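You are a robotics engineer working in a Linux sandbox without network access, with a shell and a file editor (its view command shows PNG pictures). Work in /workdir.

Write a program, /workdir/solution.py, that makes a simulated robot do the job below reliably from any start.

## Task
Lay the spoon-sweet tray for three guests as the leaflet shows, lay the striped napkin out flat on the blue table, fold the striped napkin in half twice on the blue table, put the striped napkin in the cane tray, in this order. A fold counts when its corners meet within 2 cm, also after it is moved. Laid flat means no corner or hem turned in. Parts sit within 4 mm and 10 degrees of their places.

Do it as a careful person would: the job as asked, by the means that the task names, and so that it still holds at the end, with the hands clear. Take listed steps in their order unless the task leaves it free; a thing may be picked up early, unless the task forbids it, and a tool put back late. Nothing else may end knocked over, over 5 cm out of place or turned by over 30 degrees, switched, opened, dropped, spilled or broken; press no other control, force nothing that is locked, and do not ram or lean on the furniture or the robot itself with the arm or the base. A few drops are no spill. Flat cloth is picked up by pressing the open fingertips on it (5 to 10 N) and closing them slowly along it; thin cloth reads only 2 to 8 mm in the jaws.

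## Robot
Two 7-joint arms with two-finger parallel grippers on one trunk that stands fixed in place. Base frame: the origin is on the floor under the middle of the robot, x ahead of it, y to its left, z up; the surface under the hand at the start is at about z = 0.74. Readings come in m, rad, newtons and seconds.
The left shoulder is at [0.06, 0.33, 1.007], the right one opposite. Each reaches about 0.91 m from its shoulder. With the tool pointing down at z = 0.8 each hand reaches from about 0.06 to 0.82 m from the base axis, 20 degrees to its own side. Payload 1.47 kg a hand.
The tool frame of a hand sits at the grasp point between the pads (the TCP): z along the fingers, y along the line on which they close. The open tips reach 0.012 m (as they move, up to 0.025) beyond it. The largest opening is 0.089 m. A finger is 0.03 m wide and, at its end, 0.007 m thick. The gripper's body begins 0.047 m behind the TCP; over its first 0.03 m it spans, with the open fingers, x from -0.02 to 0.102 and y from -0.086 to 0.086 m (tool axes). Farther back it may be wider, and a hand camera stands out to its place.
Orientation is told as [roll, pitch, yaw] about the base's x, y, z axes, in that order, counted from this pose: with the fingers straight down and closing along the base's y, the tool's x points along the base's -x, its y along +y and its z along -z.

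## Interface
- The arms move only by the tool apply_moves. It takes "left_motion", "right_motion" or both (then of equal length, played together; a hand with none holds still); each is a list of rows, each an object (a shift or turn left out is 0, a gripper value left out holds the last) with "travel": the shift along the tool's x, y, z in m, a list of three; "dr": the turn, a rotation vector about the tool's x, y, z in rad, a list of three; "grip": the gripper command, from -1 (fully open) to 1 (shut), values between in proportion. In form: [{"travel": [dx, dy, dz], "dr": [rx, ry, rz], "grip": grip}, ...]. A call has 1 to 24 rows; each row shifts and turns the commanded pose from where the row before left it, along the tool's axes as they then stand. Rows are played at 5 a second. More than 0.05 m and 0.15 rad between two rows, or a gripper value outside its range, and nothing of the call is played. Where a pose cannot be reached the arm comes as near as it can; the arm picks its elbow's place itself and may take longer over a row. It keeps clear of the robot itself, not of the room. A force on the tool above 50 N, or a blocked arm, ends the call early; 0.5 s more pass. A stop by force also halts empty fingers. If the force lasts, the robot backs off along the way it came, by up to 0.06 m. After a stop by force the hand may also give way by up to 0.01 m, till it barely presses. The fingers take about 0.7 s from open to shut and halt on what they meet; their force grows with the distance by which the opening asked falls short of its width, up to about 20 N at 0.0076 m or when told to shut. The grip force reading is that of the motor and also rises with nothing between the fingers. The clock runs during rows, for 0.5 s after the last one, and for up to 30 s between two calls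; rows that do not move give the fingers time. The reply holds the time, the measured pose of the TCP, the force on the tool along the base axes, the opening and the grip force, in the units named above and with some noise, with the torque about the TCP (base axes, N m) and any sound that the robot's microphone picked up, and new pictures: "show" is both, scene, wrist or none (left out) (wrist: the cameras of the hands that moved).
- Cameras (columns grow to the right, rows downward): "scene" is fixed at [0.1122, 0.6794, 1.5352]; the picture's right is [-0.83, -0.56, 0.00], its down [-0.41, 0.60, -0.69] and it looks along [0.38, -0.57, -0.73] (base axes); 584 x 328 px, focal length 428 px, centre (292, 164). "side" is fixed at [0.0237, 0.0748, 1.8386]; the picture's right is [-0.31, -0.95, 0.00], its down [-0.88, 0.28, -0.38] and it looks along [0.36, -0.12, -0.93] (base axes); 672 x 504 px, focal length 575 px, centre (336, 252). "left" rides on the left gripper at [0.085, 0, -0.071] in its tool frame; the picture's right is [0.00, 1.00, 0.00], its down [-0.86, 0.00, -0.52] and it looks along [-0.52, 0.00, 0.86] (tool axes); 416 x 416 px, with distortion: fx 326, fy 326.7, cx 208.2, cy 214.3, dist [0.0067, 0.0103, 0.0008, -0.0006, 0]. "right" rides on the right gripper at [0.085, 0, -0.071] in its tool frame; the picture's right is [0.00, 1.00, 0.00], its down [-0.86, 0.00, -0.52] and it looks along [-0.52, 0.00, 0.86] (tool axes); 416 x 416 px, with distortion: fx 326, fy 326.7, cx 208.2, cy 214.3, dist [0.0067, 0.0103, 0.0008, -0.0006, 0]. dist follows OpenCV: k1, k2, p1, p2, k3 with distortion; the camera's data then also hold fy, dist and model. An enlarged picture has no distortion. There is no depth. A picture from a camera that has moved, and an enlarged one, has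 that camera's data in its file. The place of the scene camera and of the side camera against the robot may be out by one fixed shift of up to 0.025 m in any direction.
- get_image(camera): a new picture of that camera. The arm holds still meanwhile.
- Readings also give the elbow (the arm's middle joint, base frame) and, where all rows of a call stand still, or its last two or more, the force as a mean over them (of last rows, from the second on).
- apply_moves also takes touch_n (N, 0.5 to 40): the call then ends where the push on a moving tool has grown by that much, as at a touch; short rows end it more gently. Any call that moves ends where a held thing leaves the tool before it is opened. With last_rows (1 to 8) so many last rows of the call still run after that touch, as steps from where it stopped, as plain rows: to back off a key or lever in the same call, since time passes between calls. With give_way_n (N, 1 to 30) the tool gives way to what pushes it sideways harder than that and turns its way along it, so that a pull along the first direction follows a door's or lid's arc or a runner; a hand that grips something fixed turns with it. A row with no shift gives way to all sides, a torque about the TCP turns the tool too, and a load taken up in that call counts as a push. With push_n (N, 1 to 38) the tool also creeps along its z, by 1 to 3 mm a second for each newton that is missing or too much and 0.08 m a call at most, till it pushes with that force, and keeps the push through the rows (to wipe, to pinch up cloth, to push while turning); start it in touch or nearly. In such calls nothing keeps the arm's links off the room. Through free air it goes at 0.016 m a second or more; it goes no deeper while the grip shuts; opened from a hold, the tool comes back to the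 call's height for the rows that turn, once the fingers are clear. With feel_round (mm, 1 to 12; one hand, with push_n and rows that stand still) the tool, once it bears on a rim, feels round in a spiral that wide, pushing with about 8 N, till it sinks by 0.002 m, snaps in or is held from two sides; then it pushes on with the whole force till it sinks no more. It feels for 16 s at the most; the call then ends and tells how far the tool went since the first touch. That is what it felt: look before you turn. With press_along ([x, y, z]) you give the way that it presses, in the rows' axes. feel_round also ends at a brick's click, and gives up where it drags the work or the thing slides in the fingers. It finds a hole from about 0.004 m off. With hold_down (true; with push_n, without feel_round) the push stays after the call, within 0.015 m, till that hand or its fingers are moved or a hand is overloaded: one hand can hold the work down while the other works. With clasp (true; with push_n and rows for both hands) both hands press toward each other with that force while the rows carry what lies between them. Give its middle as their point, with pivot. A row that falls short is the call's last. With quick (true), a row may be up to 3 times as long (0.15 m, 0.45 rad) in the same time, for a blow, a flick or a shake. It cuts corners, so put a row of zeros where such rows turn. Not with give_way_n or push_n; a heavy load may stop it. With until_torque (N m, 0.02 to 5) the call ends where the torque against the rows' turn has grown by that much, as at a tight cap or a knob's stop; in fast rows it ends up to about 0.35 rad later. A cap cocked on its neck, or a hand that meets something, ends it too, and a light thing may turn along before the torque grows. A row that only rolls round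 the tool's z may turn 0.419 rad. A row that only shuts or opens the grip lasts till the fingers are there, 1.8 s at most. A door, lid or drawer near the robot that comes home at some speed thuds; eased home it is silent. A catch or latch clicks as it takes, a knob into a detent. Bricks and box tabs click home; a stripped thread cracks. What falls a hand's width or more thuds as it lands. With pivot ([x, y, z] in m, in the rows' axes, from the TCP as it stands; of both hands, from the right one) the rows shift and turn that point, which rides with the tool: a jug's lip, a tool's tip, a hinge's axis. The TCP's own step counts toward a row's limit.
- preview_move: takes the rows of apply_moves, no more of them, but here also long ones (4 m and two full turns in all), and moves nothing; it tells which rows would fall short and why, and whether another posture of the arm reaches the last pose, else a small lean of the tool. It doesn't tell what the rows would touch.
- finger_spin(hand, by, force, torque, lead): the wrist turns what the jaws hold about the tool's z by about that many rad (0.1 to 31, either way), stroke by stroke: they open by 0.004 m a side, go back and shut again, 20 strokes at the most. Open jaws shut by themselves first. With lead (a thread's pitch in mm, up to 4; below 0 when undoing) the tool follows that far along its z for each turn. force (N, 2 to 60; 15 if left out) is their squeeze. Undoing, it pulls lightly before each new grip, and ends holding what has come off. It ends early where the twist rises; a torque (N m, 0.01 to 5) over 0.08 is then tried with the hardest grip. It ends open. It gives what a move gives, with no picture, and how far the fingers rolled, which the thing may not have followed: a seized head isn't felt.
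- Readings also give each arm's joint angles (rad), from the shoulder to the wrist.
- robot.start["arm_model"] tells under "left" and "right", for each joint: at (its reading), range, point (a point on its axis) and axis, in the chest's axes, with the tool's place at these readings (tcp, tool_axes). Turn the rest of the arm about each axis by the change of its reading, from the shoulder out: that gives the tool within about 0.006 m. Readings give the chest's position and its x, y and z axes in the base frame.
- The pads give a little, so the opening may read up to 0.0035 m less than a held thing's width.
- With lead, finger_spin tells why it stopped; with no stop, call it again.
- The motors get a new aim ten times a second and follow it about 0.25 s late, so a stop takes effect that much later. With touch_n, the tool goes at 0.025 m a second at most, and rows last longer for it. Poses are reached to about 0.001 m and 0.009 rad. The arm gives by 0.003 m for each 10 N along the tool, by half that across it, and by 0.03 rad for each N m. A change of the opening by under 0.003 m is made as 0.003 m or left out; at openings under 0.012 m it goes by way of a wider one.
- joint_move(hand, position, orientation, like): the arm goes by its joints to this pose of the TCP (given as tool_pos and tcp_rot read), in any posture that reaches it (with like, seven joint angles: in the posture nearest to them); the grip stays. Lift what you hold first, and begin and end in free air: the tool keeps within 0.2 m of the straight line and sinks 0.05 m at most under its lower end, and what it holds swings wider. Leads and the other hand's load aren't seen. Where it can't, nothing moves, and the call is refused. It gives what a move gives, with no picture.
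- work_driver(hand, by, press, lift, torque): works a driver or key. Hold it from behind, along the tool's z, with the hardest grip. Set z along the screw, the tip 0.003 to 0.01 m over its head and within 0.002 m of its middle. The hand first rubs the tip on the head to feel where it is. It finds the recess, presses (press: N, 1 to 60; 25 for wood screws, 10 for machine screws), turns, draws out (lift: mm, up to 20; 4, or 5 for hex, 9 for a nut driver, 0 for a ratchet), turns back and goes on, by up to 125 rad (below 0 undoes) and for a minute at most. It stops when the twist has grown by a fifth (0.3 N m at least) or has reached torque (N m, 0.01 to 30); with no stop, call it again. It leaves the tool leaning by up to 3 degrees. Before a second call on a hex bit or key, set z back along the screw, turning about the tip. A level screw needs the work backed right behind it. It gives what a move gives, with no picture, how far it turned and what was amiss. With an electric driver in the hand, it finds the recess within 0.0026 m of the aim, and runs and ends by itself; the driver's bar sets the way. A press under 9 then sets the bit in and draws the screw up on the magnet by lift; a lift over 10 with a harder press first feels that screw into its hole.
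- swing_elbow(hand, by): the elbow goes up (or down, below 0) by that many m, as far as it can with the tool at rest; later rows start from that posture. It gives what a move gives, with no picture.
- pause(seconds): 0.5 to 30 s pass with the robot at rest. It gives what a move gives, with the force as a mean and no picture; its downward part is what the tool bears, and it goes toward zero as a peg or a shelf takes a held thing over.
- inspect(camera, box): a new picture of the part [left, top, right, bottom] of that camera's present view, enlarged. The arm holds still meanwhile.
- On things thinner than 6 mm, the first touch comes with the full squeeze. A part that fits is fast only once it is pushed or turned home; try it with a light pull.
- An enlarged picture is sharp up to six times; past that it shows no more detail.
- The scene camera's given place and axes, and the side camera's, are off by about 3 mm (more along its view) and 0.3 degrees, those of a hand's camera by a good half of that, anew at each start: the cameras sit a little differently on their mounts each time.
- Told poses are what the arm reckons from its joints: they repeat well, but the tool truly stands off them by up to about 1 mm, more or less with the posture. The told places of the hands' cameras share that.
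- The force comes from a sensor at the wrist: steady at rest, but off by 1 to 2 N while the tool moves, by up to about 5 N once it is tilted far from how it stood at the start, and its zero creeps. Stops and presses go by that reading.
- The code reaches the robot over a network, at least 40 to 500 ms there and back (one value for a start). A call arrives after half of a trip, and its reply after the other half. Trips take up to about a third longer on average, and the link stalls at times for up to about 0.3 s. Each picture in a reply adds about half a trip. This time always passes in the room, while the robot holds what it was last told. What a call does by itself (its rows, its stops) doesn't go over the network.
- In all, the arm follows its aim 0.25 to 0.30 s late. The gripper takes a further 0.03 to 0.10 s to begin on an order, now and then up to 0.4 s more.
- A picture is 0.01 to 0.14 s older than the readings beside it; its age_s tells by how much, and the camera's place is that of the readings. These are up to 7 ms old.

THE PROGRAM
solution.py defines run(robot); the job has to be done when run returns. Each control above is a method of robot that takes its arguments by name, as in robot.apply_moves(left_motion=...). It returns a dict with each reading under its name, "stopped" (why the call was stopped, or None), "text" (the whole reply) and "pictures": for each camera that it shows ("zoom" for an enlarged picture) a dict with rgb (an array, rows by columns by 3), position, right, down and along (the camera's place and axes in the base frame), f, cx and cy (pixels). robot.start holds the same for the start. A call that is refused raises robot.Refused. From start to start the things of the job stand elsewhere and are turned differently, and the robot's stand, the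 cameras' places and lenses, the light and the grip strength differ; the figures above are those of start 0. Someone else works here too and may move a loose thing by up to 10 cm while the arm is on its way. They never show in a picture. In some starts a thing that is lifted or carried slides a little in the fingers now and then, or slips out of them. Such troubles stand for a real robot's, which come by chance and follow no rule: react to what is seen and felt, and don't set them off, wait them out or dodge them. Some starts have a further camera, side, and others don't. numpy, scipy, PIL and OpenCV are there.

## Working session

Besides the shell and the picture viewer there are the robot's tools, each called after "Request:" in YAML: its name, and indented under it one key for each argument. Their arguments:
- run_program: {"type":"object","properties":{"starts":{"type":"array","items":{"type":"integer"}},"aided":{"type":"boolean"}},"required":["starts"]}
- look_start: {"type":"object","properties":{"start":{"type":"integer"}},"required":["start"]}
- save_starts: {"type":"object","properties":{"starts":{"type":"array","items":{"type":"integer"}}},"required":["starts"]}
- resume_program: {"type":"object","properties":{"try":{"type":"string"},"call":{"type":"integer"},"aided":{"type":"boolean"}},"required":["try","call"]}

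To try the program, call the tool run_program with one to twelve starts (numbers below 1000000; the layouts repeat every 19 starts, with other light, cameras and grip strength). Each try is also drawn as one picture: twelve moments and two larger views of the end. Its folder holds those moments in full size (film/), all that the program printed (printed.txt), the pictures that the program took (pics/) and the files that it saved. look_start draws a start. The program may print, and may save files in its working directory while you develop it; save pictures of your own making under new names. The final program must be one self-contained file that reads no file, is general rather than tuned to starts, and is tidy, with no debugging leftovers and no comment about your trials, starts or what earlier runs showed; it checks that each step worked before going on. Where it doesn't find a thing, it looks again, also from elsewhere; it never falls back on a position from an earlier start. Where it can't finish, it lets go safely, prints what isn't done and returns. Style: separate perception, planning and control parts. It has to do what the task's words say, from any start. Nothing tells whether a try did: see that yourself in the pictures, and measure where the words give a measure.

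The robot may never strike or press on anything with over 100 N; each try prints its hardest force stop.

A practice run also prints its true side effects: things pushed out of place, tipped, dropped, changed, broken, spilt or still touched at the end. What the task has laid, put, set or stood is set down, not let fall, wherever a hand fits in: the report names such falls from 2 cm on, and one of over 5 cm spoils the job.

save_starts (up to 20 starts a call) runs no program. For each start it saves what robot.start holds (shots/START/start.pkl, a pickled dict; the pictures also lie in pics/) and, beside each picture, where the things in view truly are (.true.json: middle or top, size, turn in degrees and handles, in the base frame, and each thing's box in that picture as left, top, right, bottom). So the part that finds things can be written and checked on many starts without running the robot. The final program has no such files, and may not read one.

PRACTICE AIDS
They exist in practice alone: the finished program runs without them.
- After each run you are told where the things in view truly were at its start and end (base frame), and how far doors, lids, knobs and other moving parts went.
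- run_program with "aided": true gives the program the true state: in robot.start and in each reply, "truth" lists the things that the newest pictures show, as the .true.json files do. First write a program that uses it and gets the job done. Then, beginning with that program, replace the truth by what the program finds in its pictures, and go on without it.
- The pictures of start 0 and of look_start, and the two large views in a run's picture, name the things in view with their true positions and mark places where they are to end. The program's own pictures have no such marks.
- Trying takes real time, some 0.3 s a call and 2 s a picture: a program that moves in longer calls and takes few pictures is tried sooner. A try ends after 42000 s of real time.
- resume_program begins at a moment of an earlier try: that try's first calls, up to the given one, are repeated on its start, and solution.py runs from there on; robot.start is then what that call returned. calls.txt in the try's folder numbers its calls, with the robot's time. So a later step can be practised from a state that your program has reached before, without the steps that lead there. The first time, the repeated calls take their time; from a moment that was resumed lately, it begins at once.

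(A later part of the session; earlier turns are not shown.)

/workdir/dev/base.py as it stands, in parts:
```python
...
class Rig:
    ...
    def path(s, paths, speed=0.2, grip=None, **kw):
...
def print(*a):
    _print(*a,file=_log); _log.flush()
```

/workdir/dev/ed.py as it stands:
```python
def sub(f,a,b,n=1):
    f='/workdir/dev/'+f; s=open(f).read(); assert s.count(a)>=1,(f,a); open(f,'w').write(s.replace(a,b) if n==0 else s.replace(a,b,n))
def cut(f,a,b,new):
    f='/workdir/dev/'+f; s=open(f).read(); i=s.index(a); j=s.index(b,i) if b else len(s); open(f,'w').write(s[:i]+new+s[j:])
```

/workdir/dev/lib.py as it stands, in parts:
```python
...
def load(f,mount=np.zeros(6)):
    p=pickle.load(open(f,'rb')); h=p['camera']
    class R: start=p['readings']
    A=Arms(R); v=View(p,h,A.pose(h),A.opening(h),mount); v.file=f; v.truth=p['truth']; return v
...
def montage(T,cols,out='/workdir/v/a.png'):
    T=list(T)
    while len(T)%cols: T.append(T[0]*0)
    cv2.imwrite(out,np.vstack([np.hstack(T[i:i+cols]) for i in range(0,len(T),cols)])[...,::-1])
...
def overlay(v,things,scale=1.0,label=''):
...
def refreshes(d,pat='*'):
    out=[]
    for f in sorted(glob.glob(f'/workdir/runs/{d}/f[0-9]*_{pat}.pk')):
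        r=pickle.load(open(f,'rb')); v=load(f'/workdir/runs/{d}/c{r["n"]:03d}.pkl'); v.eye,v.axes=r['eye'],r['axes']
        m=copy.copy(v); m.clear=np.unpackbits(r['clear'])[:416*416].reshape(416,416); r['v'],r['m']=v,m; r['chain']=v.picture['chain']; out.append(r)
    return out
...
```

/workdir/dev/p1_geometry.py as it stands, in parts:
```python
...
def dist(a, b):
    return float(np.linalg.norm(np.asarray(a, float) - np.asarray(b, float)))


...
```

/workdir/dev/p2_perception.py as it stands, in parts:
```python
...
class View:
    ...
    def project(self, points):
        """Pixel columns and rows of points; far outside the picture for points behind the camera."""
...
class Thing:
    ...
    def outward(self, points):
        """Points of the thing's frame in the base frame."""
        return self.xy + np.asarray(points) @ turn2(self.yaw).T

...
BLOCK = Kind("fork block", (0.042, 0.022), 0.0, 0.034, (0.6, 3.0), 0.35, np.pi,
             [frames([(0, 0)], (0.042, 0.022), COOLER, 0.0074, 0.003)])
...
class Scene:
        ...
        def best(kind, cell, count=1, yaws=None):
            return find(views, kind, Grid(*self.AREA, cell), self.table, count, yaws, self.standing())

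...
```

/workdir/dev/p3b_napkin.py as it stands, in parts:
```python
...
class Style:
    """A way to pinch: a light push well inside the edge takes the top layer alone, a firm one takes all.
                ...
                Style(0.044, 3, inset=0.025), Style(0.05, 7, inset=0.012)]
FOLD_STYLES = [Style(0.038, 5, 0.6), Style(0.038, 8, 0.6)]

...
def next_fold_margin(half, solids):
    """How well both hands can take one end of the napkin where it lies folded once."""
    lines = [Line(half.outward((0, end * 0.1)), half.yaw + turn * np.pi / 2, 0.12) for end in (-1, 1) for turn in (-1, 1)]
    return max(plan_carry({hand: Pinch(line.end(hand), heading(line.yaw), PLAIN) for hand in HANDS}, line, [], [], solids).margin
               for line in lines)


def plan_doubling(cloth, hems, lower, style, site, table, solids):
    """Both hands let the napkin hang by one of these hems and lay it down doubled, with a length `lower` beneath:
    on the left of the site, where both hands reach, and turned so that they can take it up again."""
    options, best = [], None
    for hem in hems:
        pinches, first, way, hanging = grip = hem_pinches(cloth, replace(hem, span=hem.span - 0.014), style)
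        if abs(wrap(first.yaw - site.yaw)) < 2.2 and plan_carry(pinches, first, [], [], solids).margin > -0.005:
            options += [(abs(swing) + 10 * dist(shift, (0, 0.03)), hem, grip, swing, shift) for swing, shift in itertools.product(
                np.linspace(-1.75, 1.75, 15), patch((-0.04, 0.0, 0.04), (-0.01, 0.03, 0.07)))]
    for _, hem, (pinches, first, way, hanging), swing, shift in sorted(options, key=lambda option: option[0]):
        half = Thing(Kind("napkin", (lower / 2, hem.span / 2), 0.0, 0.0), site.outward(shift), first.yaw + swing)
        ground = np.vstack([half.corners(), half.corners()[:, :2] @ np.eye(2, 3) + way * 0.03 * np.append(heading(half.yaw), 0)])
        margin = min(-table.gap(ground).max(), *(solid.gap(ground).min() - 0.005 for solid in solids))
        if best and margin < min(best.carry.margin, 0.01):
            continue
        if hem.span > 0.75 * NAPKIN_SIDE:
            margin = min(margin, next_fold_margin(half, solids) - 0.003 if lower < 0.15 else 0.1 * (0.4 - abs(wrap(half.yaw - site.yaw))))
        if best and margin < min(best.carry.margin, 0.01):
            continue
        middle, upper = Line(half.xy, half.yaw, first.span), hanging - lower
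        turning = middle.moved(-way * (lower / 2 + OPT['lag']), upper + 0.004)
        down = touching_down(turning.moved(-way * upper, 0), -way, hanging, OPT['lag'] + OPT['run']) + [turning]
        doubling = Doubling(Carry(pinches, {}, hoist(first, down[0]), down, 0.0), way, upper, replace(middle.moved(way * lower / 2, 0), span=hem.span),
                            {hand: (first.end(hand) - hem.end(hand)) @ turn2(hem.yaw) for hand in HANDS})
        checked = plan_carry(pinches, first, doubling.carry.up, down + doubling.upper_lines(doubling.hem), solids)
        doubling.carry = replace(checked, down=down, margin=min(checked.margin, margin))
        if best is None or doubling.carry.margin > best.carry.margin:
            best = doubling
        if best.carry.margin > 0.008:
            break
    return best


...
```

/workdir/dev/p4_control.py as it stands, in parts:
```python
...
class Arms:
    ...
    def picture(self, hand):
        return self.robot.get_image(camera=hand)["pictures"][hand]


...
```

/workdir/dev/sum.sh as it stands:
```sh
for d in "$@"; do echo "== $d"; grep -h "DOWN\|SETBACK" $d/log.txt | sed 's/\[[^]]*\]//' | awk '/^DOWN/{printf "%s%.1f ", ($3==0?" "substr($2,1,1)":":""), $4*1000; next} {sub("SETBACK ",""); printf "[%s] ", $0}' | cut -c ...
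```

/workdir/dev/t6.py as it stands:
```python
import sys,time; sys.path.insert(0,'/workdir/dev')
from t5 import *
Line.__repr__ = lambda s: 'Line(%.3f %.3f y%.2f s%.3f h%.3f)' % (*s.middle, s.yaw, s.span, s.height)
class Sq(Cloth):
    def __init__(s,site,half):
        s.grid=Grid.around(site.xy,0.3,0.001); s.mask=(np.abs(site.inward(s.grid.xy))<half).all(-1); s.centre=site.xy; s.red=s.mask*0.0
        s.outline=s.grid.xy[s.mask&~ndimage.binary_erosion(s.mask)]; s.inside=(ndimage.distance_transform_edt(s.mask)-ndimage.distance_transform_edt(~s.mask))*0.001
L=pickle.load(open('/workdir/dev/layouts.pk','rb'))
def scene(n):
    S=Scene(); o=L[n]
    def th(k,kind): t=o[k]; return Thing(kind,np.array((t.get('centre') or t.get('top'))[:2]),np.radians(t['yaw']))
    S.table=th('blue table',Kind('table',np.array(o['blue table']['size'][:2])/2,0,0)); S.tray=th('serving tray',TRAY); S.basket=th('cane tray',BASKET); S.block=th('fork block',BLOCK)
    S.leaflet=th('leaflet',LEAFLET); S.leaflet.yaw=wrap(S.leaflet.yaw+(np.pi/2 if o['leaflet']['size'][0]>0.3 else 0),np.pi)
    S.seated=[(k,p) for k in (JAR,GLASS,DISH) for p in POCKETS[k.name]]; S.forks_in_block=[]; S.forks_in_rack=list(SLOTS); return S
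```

```bash
cd /workdir/dev; python3 - <<'E'
from ed import *
f='p3b_napkin.py'
sub(f,'hem.span - 0.014','hem.span - 0.008')
sub(f,'Style(0.038, 5, 0.6), Style(0.038, 8, 0.6)','Style(0.038, 5, 0.55), Style(0.038, 8, 0.55)')
sub(f,'half.outward((0, end * 0.1)), half.yaw + turn * np.pi / 2, 0.12)','half.outward((0, end * 0.11)), half.yaw + turn * np.pi / 2, 0.127)')
sub(f,'next_fold_margin(half, solids) - 0.003 if','next_fold_margin(half, solids) if')
sub(f,'if best.carry.margin > 0.008:','if best.carry.margin > 0.006:')
sub('t8.py',"    st=plan","    if not f2: print(n,'NONE',f1.carry.margin,f1.hem,site.xy); continue\n    st=plan")
E
export OMP_NUM_THREADS=1; (python3 t8.py 0 1 2 3 4 5 6 7 8 9 > /tmp/a.txt 2>&1 &  python3 t8.py 10 11 12 13 14 15 16 17 18 > /tmp/b.txt 2>&1; wait); cat /tmp/a.txt /tmp/b.txt
```

```text
0 [ 0.448 -0.24 ] 0.50 L 12 R -88 far 23 near 21 | f1 13 w1 y0.0>0.5 [0 3] f2 8 w-1 y-1.1>-1.1 [0 3] stow 28 flip/wipe 19/15 14/16 14/20 19/46 2 0
1 [ 0.496 -0.144] -0.00 L 15 R 16 far 10 near 19 | f1 7 w1 y1.5>1.3 [0 3] f2 8 w1 y-0.3>-0.3 [0 3] stow 23 flip/wipe 12/31 12/19 11/48 11/13 1 0
2 [ 0.468 -0.188] 0.15 L 18 R -1 far 9 near 18 | f1 7 w-1 y-1.6>-1.3 [0 3] f2 5 w1 y0.2>-0.0 [0 3] stow 25 flip/wipe 14/18 16/22 16/18 14/45 1 11
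3 [ 0.488 -0.072] 0.15 L 28 R 8 far 38 near 21 | f1 13 w-1 y-1.6>-1.6 [0 3] f2 7 w1 y0.0>0.0 [0 3] stow 34 flip/wipe 15/48 15/34 15/21 15/53 1 0
4 [ 0.496 -0.156] -0.00 L 13 R 13 far 14 near 18 | f1 7 w1 y1.5>1.3 [0 3] f2 8 w1 y-0.3>-0.3 [0 3] stow 32 flip/wipe 15/29 15/19 11/48 11/17 1 0
5 [ 0.448 -0.24 ] 0.50 L 15 R -88 far 24 near 21 | f1 13 w1 y0.0>0.5 [0 3] f2 8 w-1 y-1.1>-1.1 [0 3] stow 28 flip/wipe 21/38 37/16 37/20 21/46 2 0
6 [ 0.524 -0.204] 0.25 L 18 R -54 far 19 near 21 | f1 13 w1 y0.1>0.8 [0 3] f2 8 w-1 y-0.8>-0.6 [0 3] stow 42 flip/wipe 15/11 15/24 15/24 15/58 5 1
7 [ 0.52 -0.14] 0.20 L 10 R -10 far 22 near 19 | f1 7 w1 y0.0>0.7 [ 0 -1] f2 4 w-1 y-0.8>-0.3 [0 3] stow 43 flip/wipe 23/11 8/27 8/23 23/58 8 9
8 [ 0.496 -0.1  ] -0.00 L 12 R 19 far 18 near 19 | f1 7 w1 y1.5>1.3 [0 3] f2 8 w1 y-0.3>-0.3 [0 3] stow 26 flip/wipe 15/35 15/20 11/50 11/10 1 0
9 [ 0.428 -0.272] 0.55 L -24 R -114 far 22 near 21 | f1 13 w1 y0.0>0.2 [ 0 -1] f2 8 w-1 y-1.3>-1.1 [0 3] stow 25 flip/wipe 21/32 33/59 33/20 21/42 2 1
10 [ 0.448 -0.24 ] 0.50 L 15 R -88 far 24 near 21 | f1 13 w1 y0.0>0.5 [0 3] f2 8 w-1 y-1.1>-1.1 [0 3] stow 28 flip/wipe 21/38 37/16 37/20 21/46 2 0
11 [ 0.416 -0.292] 0.50 L -36 R -124 far 11 near 20 | f1 7 w1 y0.0>0.2 [ 0 -1] f2 8 w-1 y-1.3>-1.1 [0 3] stow 23 flip/wipe 17/11 9/61 9/19 17/40 2 1
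12 [ 0.48  -0.156] 0.30 L 14 R -15 far 13 near 20 | f1 6 w-1 y-1.6>-1.8 [0 3] f2 7 w-1 y-0.3>-0.3 [0 3] stow 30 flip/wipe 11/11 15/23 15/20 11/51 1 0
13 [ 0.404 -0.308] 0.50 L -45 R -133 far -5 near 19 | f1 13 w1 y0.0>0.2 [ 4 -1] f2 9 w-1 y-1.3>-1.1 [0 3] stow 22 flip/wipe 18/15 7/64 7/18 18/38 2 1
14 [ 0.488 -0.112] 0.25 L 20 R -4 far 21 near 21 | f1 13 w-1 y-1.6>-1.6 [0 3] f2 5 w1 y-0.0>-0.0 [0 3] stow 21 flip/wipe 10/15 10/28 10/21 10/54 1 21
15 [ 0.54  -0.292] 0.65 L 16 R -193 far 16 near 21 | f1 13 w1 y0.0>0.3 [0 3] f2 5 w-1 y-1.3>-1.1 [0 7] stow 36 flip/wipe 8/5 16/19 16/16 8/60 1 11
16 [ 0.48 -0.16] 0.30 L 13 R -15 far 18 near 20 | f1 13 w-1 y-1.6>-1.8 [0 7] f2 7 w-1 y-0.3>-0.3 [0 3] stow 39 flip/wipe 9/13 16/22 16/20 9/51 4 0
17 [ 0.444 -0.248] 0.50 L 7 R -93 far 17 near 19 | f1 13 w1 y0.0>0.5 [0 3] f2 8 w-1 y-1.1>-1.1 [0 3] stow 27 flip/wipe 20/37 37/13 37/12 20/45 2 0
18 [ 0.496 -0.316] 0.60 L 16 R -186 far 9 near 20 | f1 13 w1 y0.0>0.3 [0 3] f2 7 w-1 y-1.3>-1.3 [0 7] stow 29 flip/wipe 17/10 25/17 25/29 17/56 1 1
```

```bash
cd /workdir/runs; bash ../dev/sum.sh 032_start1* | grep -v '^$' | paste - - | cut -c1-420
```

```text
== 032_start172	 j:8.0  g:15.3 15.6 7.9  g:15.6 16.0 8.2  g:8.0 [the jaws missed it]  d:8.0  d:7.9  d:7.8  f:15.9  f:41.8 41.8 15.7  f:16.1 
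== 032_start173	 j:8.1  g:8.2  g:7.7  g:8.2  d:8.1  d:8.2  d:8.1  f:42.0 16.1  f:15.7  f:15.9 
== 032_start174	 j:13.5 12.7 8.2  g:7.8  g:15.2 7.8  g:8.1  d:8.1  d:8.0  d:15.5 15.8 15.9 15.9 7.7  f:41.8 41.7 41.8 41.9 41.9 41.8 41.7 41.9 41.6 41.7 41.9 41.6 41.7 41.9 41.8 41.4 41.7 41.8 41.5 41.5 41.5 20.3  f:52.0 51.1 51.1 52.1 16.1  f:41.7 16.1 [the jaws missed it] 
== 032_start175	[the jaws missed it]  j:8.0  g:8.1  g:16.0 16.1 16.1 8.0  g:8.0  d:7.8  d:8.2  d:7.8  f:41.8 41.7 41.7 15.6  f:41.8 41.8 41.6 15.8  f:41.8 41.6 41.7 15.7 
== 032_start176	 j:7.7  g:15.7 8.0  g:8.1  g:15.7 7.9  d:8.0  d:8.0  d:15.6 8.0  f:16.0  f:15.9  f:16.0 [the jaws missed it] [the jaws missed it] [the jaws missed it] 
== 032_start177	 j:7.9  g:15.8 8.2  g:8.2  g:8.1  d:8.0  d:7.9  d:8.3  f:42.3 42.1 42.0 42.1 42.0 42.0 42.0 41.8 42.1 41.8 41.9 41.8 41.8 41.8 41.8 15.8  f:15.6  f:16.0 
== 032_start178	 j:8.0  g:7.5  g:7.9  g:8.4  d:7.9  d:8.1  d:7.8  f:42.0 42.2 42.2 42.1 41.7 42.1 16.1  f:41.7 42.0 41.9 42.0 41.7 41.9 42.0 41.8 41.8 42.0 41.8 41.8 41.6 41.8 41.5 41.8 41.7 41.8 41.5 41.3 41.3 41.5 41.3 [it does not go in] [the jaws missed it] [the jaws missed it] [the jaws missed it] [the jaws missed it] [the jaws missed it] [the jaws missed it] [the jaws missed it] 
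== 032_start179	 j:8.2  g:16.0 16.0 8.0  g:15.9 15.9 7.8  g:15.9 15.8 7.9  d:7.9  d:8.0 [the jaws missed it]  d:16.0 16.0 7.9  f:42.0 41.9 41.9 41.6 41.8 41.9 16.0  f:41.7 41.9 41.9 41.7 15.8  f:41.8 15.7 [the jaws missed it] [it does not lie folded in the cane tray] 
== 032_start180	 j:8.1  g:7.8  g:16.4 16.4 8.1 [it slipped in the fingers] [it is not where it was] [it is not to be seen] [it is not where it was] [it is not where it was] [it is not where it was] 
== 032_start181	 j:8.2  g:15.5 8.1  g:15.5 7.7  g:15.9 8.2  d:8.4  d:8.1  d:15.7 15.0 15.9 15.3 15.4 15.2 15.0 15.3 15.6 13.7 15.3 14.4 13.3 15.8 16.2 12.9 15.9 15.0 15.7 13.2 11.7  f:42.1 42.0 42.1 42.0 41.9 42.1 41.9 42.0 41.9 15.9  f:42.3 16.4  f:16.2 
== 032_start182	 j:8.1  g:8.3  g:7.8  g:8.1 [the jaws missed it]  d:8.1  d:8.3 [the fingers met something] [the fingers met something] [the fingers met something] [the fingers met something] [the fingers met something] [the fingers met something] 
== 032_start183	 j:8.3  g:8.2  g:15.4 16.0 8.0  g:15.5 16.1 8.4  d:10.9  d:8.3  d:7.7  f:16.3  f:42.2 42.3 16.5  f:41.5 16.2 
```

```bash
cd /workdir/dev; cat > t18.py <<'E'
# fork holds: true fork in the tool frame at each aim picture, error of the slot's estimate, and the offset that worked
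import sys,re; sys.path.insert(0,'/workdir/dev')
from lib import *
for d in sorted(glob.glob('/workdir/runs/'+sys.argv[1])):
    kind=None; out=''
    for l in open(d+'/log.txt'):
        if l.startswith('TRAY DONE'): break
        if l.startswith('PLAN'):
            kind=l.split()[1]
            if kind=='fork': out+='\n   %s t%s '%(re.search(r"hand='(\w)",l)[1],re.search(r'tilt=([-\d.]+)',l)[1])
        if kind!='fork': continue
        m=re.match(r'  #(\d+) pic (\w+) look<aim',l)
        if m:
            n=int(m[1]); v=load(f'{d}/c{n:03d}.pkl'); F=[t for t in v.truth if t['name']=='sweet fork']
            f=max(F,key=lambda t:t['centre'][2]); c=(np.array(f['centre'])-v.tool.p)@v.tool.R*1000
            out+=' in[%.1f %.1f %.0f]'%tuple(c)
            if len(sys.argv)>2: print(f)
        if l.startswith('   align'): out+=' a'+l.split(']')[1].strip()[:4]
        if l.startswith('DOWN'):
            w=re.findall(r'-?\d+\.?\d*',l)
            if float(w[-1])<0.03: out+=' => #%s (%s %s)'%tuple(w[:3])
    print(d[-3:],out)
E
python3 t18.py '032_start174' 1 | head -3; python3 t18.py '032*'
```

```text
{'name': 'sweet fork', 'centre': [0.42, 0.346, 0.892], 'size': [0.011, 0.011, 0.104], 'yaw': 179.0, 'tilt': 0, 'foot_top_z': [0.84, 0.944]}
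{'name': 'sweet fork', 'centre': [0.42, 0.347, 0.894], 'size': [0.011, 0.011, 0.104], 'yaw': 179.0, 'tilt': 1, 'foot_top_z': [0.842, 0.946]}
{'name': 'sweet fork', 'centre': [0.419, 0.347, 0.894], 'size': [0.011, 0.011, 0.104], 'yaw': 179.0, 'tilt': 2, 'foot_top_z': [0.842, 0.946]}
172 
   l t0.0  in[-2.6 1.3 45] a1.0 => #0 (0. 0.)
   l t0.0  in[1.2 1.0 45] a1.0 => #2 (1.6 0.)
   l t0.0  in[-0.8 1.4 44] a0.75 => #0 (0. 0.)
173 
   l t0.0  in[-2.3 0.0 44] a1.0 => #1 (-1.6 0.)
   l t0.0  in[-0.0 -0.4 45] a1.0 => #0 (0. 0.)
   l t0.0  in[-0.7 -0.5 45] a0.75 => #0 (0. 0.)
174 
   l t0.0  in[-1.9 0.2 45] a1.0 in[-1.7 -0.6 44] a1.0 in[-2.6 -0.0 44] a1.0 in[-3.6 0.5 44] a1.0 in[-4.8 0.4 45] a1.0 => #21 (4.8 -2.)
   l t0.0  in[1.6 0.3 45] a0.97 in[0.3 -0.1 45] a0.93 => #4 (0. 2.)
   l t0.0  in[1.6 0.4 45] a0.75 => #1 (-1.6 0.)
175 
   l t0.0  in[-2.2 0.0 45] a1.0 in[-2.8 0.8 44] a1.0 => #3 (0. -2.)
   l t0.0  in[-1.0 1.1 45] a1.0 in[-1.2 0.6 45] a1.0 => #3 (0. -2.)
   l t0.0  in[-1.4 1.8 47] a0.78 in[-1.2 0.9 45] a0.75 => #3 (0. -2.)
176 
   r t0.0  in[1.1 -0.4 45] a1.0 => #0 (0. 0.)
   l t0.0  in[0.1 0.7 44] a1.0 => #0 (0. 0.)
   l t0.0  in[0.6 0.7 45] a0.75 => #0 (0. 0.)
177 
   l t0.0  in[-2.4 0.5 44] a1.0 in[-3.0 0.0 44] a1.0 in[-3.4 0.2 44] a1.0 in[-3.3 -0.3 44] a1.0 => #15 (-4.8 0.)
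   l t0.0  in[1.5 1.5 44] a1.0 => #0 (0. 0.)
   l t0.0  in[0.6 0.3 45] a0.75 => #0 (0. 0.)
178 
   l t0.0  in[-0.6 0.1 44] a1.0 in[-1.0 -0.3 44] a1.0 => #6 (-1.6 2.)
   l t0.0  in[-2.7 -0.3 45] a1.0 in[-3.0 0.3 45] a1.0 in[-4.2 0.3 45] a1.0 in[-5.6 -0.3 44] a1.0 in[-6.6 0.3 44] a1.0
   l t0.0 
   l t0.0 
   l t0.0 
   l t0.0 
   l t0.0 
179 
   l t0.0  in[-1.2 -0.1 45] a1.0 in[-1.7 -0.4 46] a1.0 => #6 (-1.6 2.)
   l t0.0  in[-0.3 0.0 45] a1.0 in[0.2 -1.5 50] a1.0 => #4 (0. 2.)
   l t0.0  in[-2.1 -0.5 43] a0.75 => #1 (-1.6 0.)
180 
181 
   l t0.0  in[-2.7 0.6 45] a1.0 in[-3.0 0.0 44] a1.0 in[-3.2 0.0 44] a1.0 => #9 (-3.2 0.)
   l t0.0  in[-0.7 0.3 45] a1.0 => #1 (-1.6 0.)
   l t0.0  in[-0.6 -0.1 44] a0.75 => #0 (0. 0.)
182 
183 
   l t0.0  in[-0.8 1.5 45] a1.0 => #0 (0. 0.)
   l t0.0  in[1.2 1.7 45] a1.0 => #2 (1.6 0.)
   l t0.0  in[-1.6 1.3 46] a0.75 => #1 (-1.6 0.)
```

```bash
cd /workdir/dev; cat > t19.py <<'E'
import sys,re; sys.path.insert(0,'/workdir/dev')
from lib import *
T=[]
for d in sorted(glob.glob('/workdir/runs/032*')):
    kind=None; k=0
    for l in open(d+'/log.txt'):
        if l.startswith('TRAY DONE'): break
        if l.startswith('PLAN'): kind=l.split()[1]; new=True
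        m=re.match(r'  #(\d+) pic (\w+) look<aim',l)
        if m and kind=='fork' and new and k<2:
            new=False; k+=1; n=int(m[1]); v=load(f'{d}/c{n:03d}.pkl')
            u=v.project(v.tool.p+v.tool.R@[0,0,0.097]).round().astype(int)
            o=cv2.resize(v.picture['rgb'][u[1]-45:u[1]+75,u[0]-30:u[0]+30],None,fx=2.6,fy=2.6,interpolation=cv2.INTER_CUBIC); cv2.putText(o,d[-3:]+'#%d'%n,(3,13),0,0.4,(255,255,0),1); T.append(o)
montage(T[:16],8)
E
python3 t19.py
```

```text
(no output)
```

View /workdir/v/a.png

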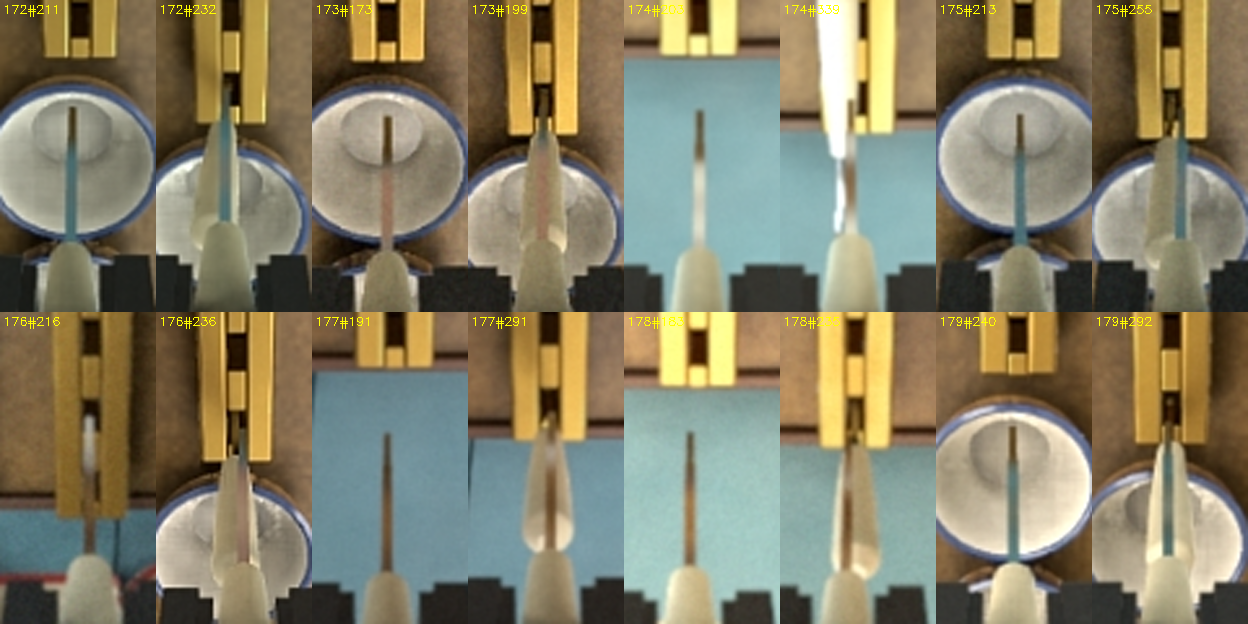

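```bash
cd /workdir/dev; cat > t20.py <<'E'
import sys,re; sys.path.insert(0,'/workdir/dev')
from lib import *
for d in sorted(glob.glob('/workdir/runs/03[12]*')):
    out=''
    for r in refreshes(d.split('/')[-1],'lock'):
        v=r['v']; B=[t for t in v.truth if t['name']=='fork block']; F=[t for t in v.truth if t['name']=='sweet fork' and t['centre'][2]<0.803]
        if not B or not F: continue
        B=B[0]; c=np.array((B.get('centre') or B['top'])[:2]); X=v.tool.R[:2,:2]
        f=min(F,key=lambda t:dist(t['centre'][:2],v.tool.xy)); k=(np.array(f['centre'][:2])-c)@X*1000; e=(r['after'][0]-c)@X*1000
        out+=' | e[%4.1f %4.1f] f[%5.1f %4.1f] t%d'%(*e,*k,f['tilt'])
    print(d[-3:],out[:130])
print(B)
E
python3 t20.py; python3 - <<'E'
import sys; sys.path.insert(0,'/workdir/dev')
from lib import *
R=refreshes('032_start174','lock')+refreshes('032_start178','lock')[:3]
montage([overlay(r['m'],[Thing(BLOCK,*r['after'])],1.0)[120:416,60:356] for r in R[:6]],6)
E
```

```text
160  | e[-0.2 -0.2] f[ 24.2 -2.1] t3 | e[ 1.5  0.2] f[ 23.9 -3.4] t3 | e[-0.3 -0.4] f[  0.8  2.9] t3
161  | e[ 2.6 -1.0] f[ 23.8 -3.0] t3 | e[-0.0  0.7] f[ 23.8 -3.0] t3 | e[ 2.3 -0.9] f[  0.2  2.0] t3
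162  | e[ 1.6  3.0] f[ 23.2 -3.1] t3 | e[ 0.6 -2.3] f[ 24.2 -2.5] t3 | e[ 0.1 -2.0] f[ -0.6  2.9] t3
163 
164  | e[ 3.6 -0.5] f[ 23.9 -2.3] t3 | e[-1.0  0.6] f[ 23.8 -3.0] t3 | e[ 3.3 -0.5] f[  0.3  3.0] t3
165 
166  | e[ 0.6 -0.3] f[ 24.1 -2.2] t3 | e[ 0.9  0.1] f[ 24.0 -2.9] t3 | e[ 0.2 -0.1] f[ -0.3  3.2] t3
167 
168 
169  | e[ 0.7 -1.0] f[ 23.1 -3.1] t3 | e[ 1.0  1.3] f[ 24.4 -2.4] t3 | e[ 0.2 -1.3] f[ -0.4  2.2] t3
170  | e[ 0.0  1.9] f[ 24.3 -3.0] t3 | e[ 1.4 -1.9] f[ 23.4 -2.6] t3 | e[ 2.7 -1.7] f[ -0.2  2.0] t3 | e[ 2.5 -2.0] f[ -0.2  2.0] t3 |
171  | e[ 2.4  0.8] f[ 24.2 -3.0] t3 | e[-0.4 -0.9] f[ 24.0 -2.0] t3 | e[-0.4 -0.7] f[  0.4  3.1] t3
172  | e[ 2.3 -1.0] f[ 23.8 -3.0] t3 | e[-0.5  0.9] f[ 24.9 -2.6] t3 | e[ 1.8 -1.2] f[ -0.8  3.1] t3
173  | e[ 1.9 -0.7] f[ 24.2 -2.9] t3 | e[ 0.1  1.2] f[ 23.2 -2.8] t3 | e[-0.3  1.2] f[ -0.2  3.0] t3
174  | e[ 2.7 -2.3] f[ 24.2 -2.9] t3 | e[-1.4  2.0] f[ 24.1 -3.0] t3 | e[-0.9  1.9] f[  0.8  3.1] t3
175  | e[ 1.6  1.9] f[ 24.0 -2.9] t3 | e[-0.2 -1.1] f[ 24.0 -1.8] t3 | e[ 1.3  1.2] f[  0.0  3.0] t3
176  | e[ 0.7 -0.1] f[ 24.4 -2.3] t3 | e[-0.8 -0.8] f[ 23.4 -2.8] t3 | e[-1.1 -0.7] f[ -0.2  2.0] t3
177  | e[ 3.1  0.1] f[ 24.6 -2.6] t3 | e[-1.0 -0.4] f[ 23.6 -3.0] t3 | e[-1.1 -0.3] f[ -0.8  2.9] t3
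178  | e[-0.8  1.9] f[ 23.9 -2.7] t3 | e[ 2.4 -1.9] f[ 23.9 -2.8] t3 | e[ 2.5 -2.1] f[ -0.1 -3.0] t3 | e[ 2.9 -2.2] f[ -0.1 -3.0] t3 |
179  | e[ 2.6  1.5] f[ 24.2 -2.6] t3 | e[-0.3 -0.9] f[ 24.2 -2.2] t3 | e[ 1.9  0.7] f[ -0.4  2.2] t3
180 
181  | e[ 1.5  1.4] f[ 24.0 -4.0] t3 | e[ 0.8 -1.3] f[ 24.2 -2.7] t3 | e[ 0.4 -1.0] f[  0.5  2.2] t3
182 
183  | e[ 3.1 -1.2] f[ 23.9 -2.0] t3 | e[-0.6  1.3] f[ 23.8 -2.7] t3 | e[ 2.3 -1.3] f[  0.4  3.0] t3
{'name': 'fork block', 'centre': [0.331, 0.127, 0.757], 'size': [0.084, 0.044, 0.034], 'yaw': -97.0, 'tilt': 0, 'foot_top_z': [0.74, 0.774]}
```

View /workdir/v/a.png

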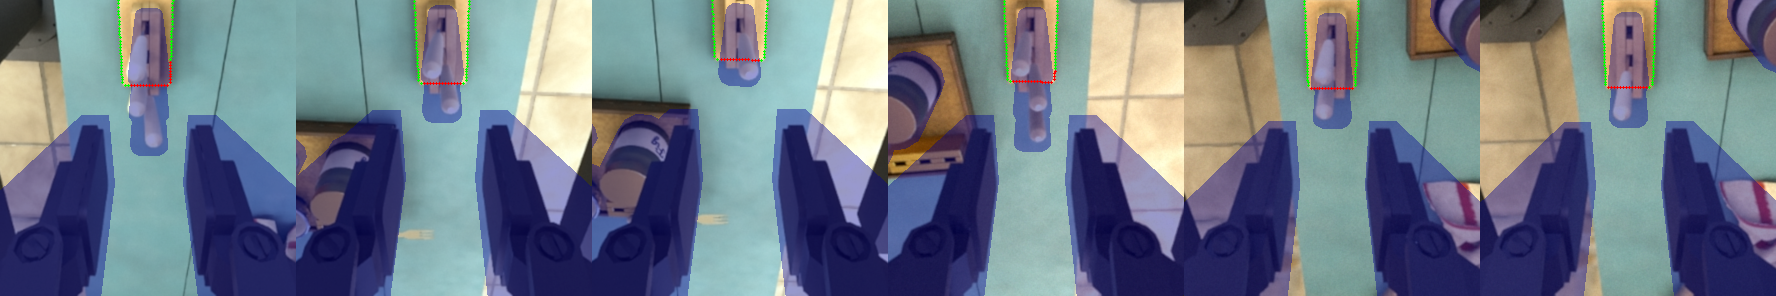

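```bash
cd /workdir/runs; grep -H "held thing left\|slipped" 0[123]*/log.txt | grep -v "work_jaws\|pinch\|trace\|set_opening" | sed 's/F\[.*\] w/w/; s/stopped in.*//' | cut -c1-170; ls -d 01* | tr '\n' ' '
```

```text
013_start125/log.txt:  #169 t322/552 settle<put<seat_part L P(0.5075 0.0352 h0.0469 y2.32 l0.00,-0.01) w0.0527 g1 
015_start136/log.txt:SETBACK it slipped from the fingers
015_start137/log.txt:SETBACK it slipped from the fingers
015_start141/log.txt:  #102 t204/398 travel<aim<put L P(0.5284 0.4275 h0.1227 y3.32 l0.00,-0.00) w0.0388 g0 
015_start141/log.txt:SETBACK it slipped from the fingers
020_start60/log.txt:  #48 t330/289  R P(0.3523 -0.1899 h0.1600 y4.48 l0.00,0.00) w0.0000 g22 
031_start163/log.txt:  #46 t107/157 put<seat_part<persist L P(0.3360 0.0695 h0.0995 y2.36 l0.00,-0.00) w0.0396 g0 
031_start163/log.txt:SETBACK it slipped in the fingers
031_start165/log.txt:  #98 t205/236 travel<aim<put L P(0.4800 0.2597 h0.1652 y2.85 l0.00,0.01) w0.0385 g0 
031_start165/log.txt:SETBACK it slipped in the fingers
031_start165/log.txt:  #343 t633/650 travel<aim<put L P(0.5547 0.2755 h0.1648 y2.80 l-0.00,-0.00) w0.0385 g0 
031_start165/log.txt:SETBACK it slipped in the fingers
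031_start166/log.txt:  #74 t158/202 put<seat_part<persist L P(0.3338 0.2650 h0.1152 y2.88 l0.00,-0.00) w0.0364 g0 
031_start166/log.txt:SETBACK it slipped in the fingers
031_start167/log.txt:  #67 t128/176 put<seat_part<persist L P(0.6201 0.3052 h0.0997 y2.53 l0.16,-0.12) w0.0400 g0 
031_start167/log.txt:SETBACK it slipped in the fingers
031_start168/log.txt:  #69 t122/178 travel<aim<put L P(0.6184 0.1621 h0.1451 y2.33 l-0.00,0.00) w0.0384 g0 
031_start168/log.txt:SETBACK it slipped in the fingers
031_start170/log.txt:  #290 t416/467 travel<aim<put L P(0.5062 -0.0336 h0.2394 y1.68 l-0.01,0.00) w0.0000 g23 heard: thud 
031_start170/log.txt:SETBACK it slipped in the fingers
032_start180/log.txt:  #114 t207/305 put<seat_part<persist L P(0.4619 0.5009 h0.1148 y3.58 l0.00,0.00) w0.0387 g0 
032_start180/log.txt:SETBACK it slipped in the fingers
010_start0 011_start114 011_start115 011_start116 011_start117 011_start118 011_start119 011_start120 011_start121 011_start122 011_start123 012_start114 012_start115 012_start122 013_start124 013_start125 013_start127 013_start128 013_start129 014_start126 014_start130 014_start131 014_start132 014_start133 014_start134 014_start135 014_start137 014_start138 014_start139 014_start140 014_start147 015_start130 015_start131 015_start135 015_start136 015_start137 015_start139 015_start140 015_start141 015_start142 015_start143 015_start144 015_start148 017_start10 017_start17 017_start22 017_start3 017_start41 017_start60 017_start79 017_start98 018_start60 019_start60 
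```

```bash
cd /workdir/dev; cat > t21.py <<'E'
# after each slip: the survey picture that shows the fallen part best
import sys,re; sys.path.insert(0,'/workdir/dev')
from lib import *
T=[]
for d in sorted(glob.glob('/workdir/runs/0[13][1235]*')):
    for l in open(d+'/log.txt'):
        if l.startswith('PLAN'): kind=l.split()[1]
        m=re.match(r'  #(\d+) .*(put|aim)<.* P\(([-\d.]+) ([-\d.]+) h([\d.]+).*held thing left',l)
        if not m: continue
        n=int(m[1]); xy=np.array([float(m[3]),float(m[4])]); best=None
        for f in sorted(glob.glob(d+'/c*.pkl')):
            k=int(f[-7:-4])
            if not n<k<n+45: continue
            v=load(f); P=[t for t in v.truth or [] if kind in t['name'] and 'block' not in t['name'] and 'centre' in t]
            if not P: continue
            t=max(P,key=lambda t:(t.get('tilt',0)>8,-dist(t['centre'][:2],xy))); u=v.project(t['centre']); s=(t.get('tilt',0)>8,-round(dist(t['centre'][:2],xy),2),-np.abs(u-208).max())
            if best is None or s>best[0]: best=s,v,t,u,k
        if not best: continue
        s,v,t,u,k=best; print(d[-3:],kind,'#',n,k,'h',m[5],'moved %.3f'%dist(t['centre'][:2],xy),t)
        o=cv2.getRectSubPix(v.picture['rgb'],(130,130),tuple(map(float,u))); o=cv2.resize(o,None,fx=2,fy=2,interpolation=cv2.INTER_CUBIC); cv2.putText(o,d[-3:]+'#%d'%k,(3,13),0,0.45,(255,255,0),1); T.append(o)
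montage(T,5)
E
python3 t21.py
```

```text
125 dish # 169 178 h 0.0469 moved 0.014 {'name': 'sweet dish', 'centre': [0.494, 0.037, 0.77], 'size': [0.058, 0.058, 0.032], 'yaw': 126.0, 'tilt': 26, 'foot_top_z': [0.74, 0.799]}
141 glass # 102 113 h 0.1227 moved 0.060 {'name': 'guest glass', 'centre': [0.542, 0.369, 0.761], 'size': [0.048, 0.046, 0.075], 'yaw': -173.0, 'tilt': 88, 'foot_top_z': [0.73, 0.793]}
163 jar # 46 54 h 0.0995 moved 0.001 {'name': 'fig sweet jar', 'centre': [0.336, 0.07, 0.774], 'size': [0.049, 0.049, 0.068], 'yaw': -103.0, 'tilt': 0, 'foot_top_z': [0.74, 0.808]}
165 glass # 98 103 h 0.1652 moved 0.068 {'name': 'guest glass', 'centre': [0.414, 0.275, 0.761], 'size': [0.048, 0.046, 0.075], 'yaw': -49.0, 'tilt': 88, 'foot_top_z': [0.73, 0.793]}
165 glass # 343 354 h 0.1648 moved 0.057 {'name': 'guest glass', 'centre': [0.611, 0.281, 0.761], 'size': [0.048, 0.046, 0.075], 'yaw': 26.0, 'tilt': 88, 'foot_top_z': [0.73, 0.793]}
166 glass # 74 102 h 0.1152 moved 0.006 {'name': 'guest glass', 'centre': [0.339, 0.262, 0.778], 'size': [0.048, 0.046, 0.075], 'yaw': 161.0, 'tilt': 0, 'foot_top_z': [0.74, 0.815]}
167 jar # 67 78 h 0.0997 moved 0.053 {'name': 'fig sweet jar', 'centre': [0.641, 0.256, 0.764], 'size': [0.049, 0.049, 0.068], 'yaw': 21.0, 'tilt': 91, 'foot_top_z': [0.733, 0.796]}
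168 glass # 69 81 h 0.1451 moved 0.128 {'name': 'guest glass', 'centre': [0.549, 0.27, 0.777], 'size': [0.048, 0.046, 0.075], 'yaw': 178.0, 'tilt': 87, 'foot_top_z': [0.745, 0.809]}
170 fork # 290 311 h 0.2394 moved 0.070 {'name': 'sweet fork', 'centre': [0.493, 0.035, 0.745], 'size': [0.011, 0.011, 0.104], 'yaw': -88.0, 'tilt': 89, 'foot_top_z': [0.739, 0.751]}
180 glass # 114 132 h 0.1148 moved 0.045 {'name': 'guest glass', 'centre': [0.475, 0.458, 0.776], 'size': [0.048, 0.046, 0.075], 'yaw': -155.0, 'tilt': 60, 'foot_top_z': [0.733, 0.818]}
```

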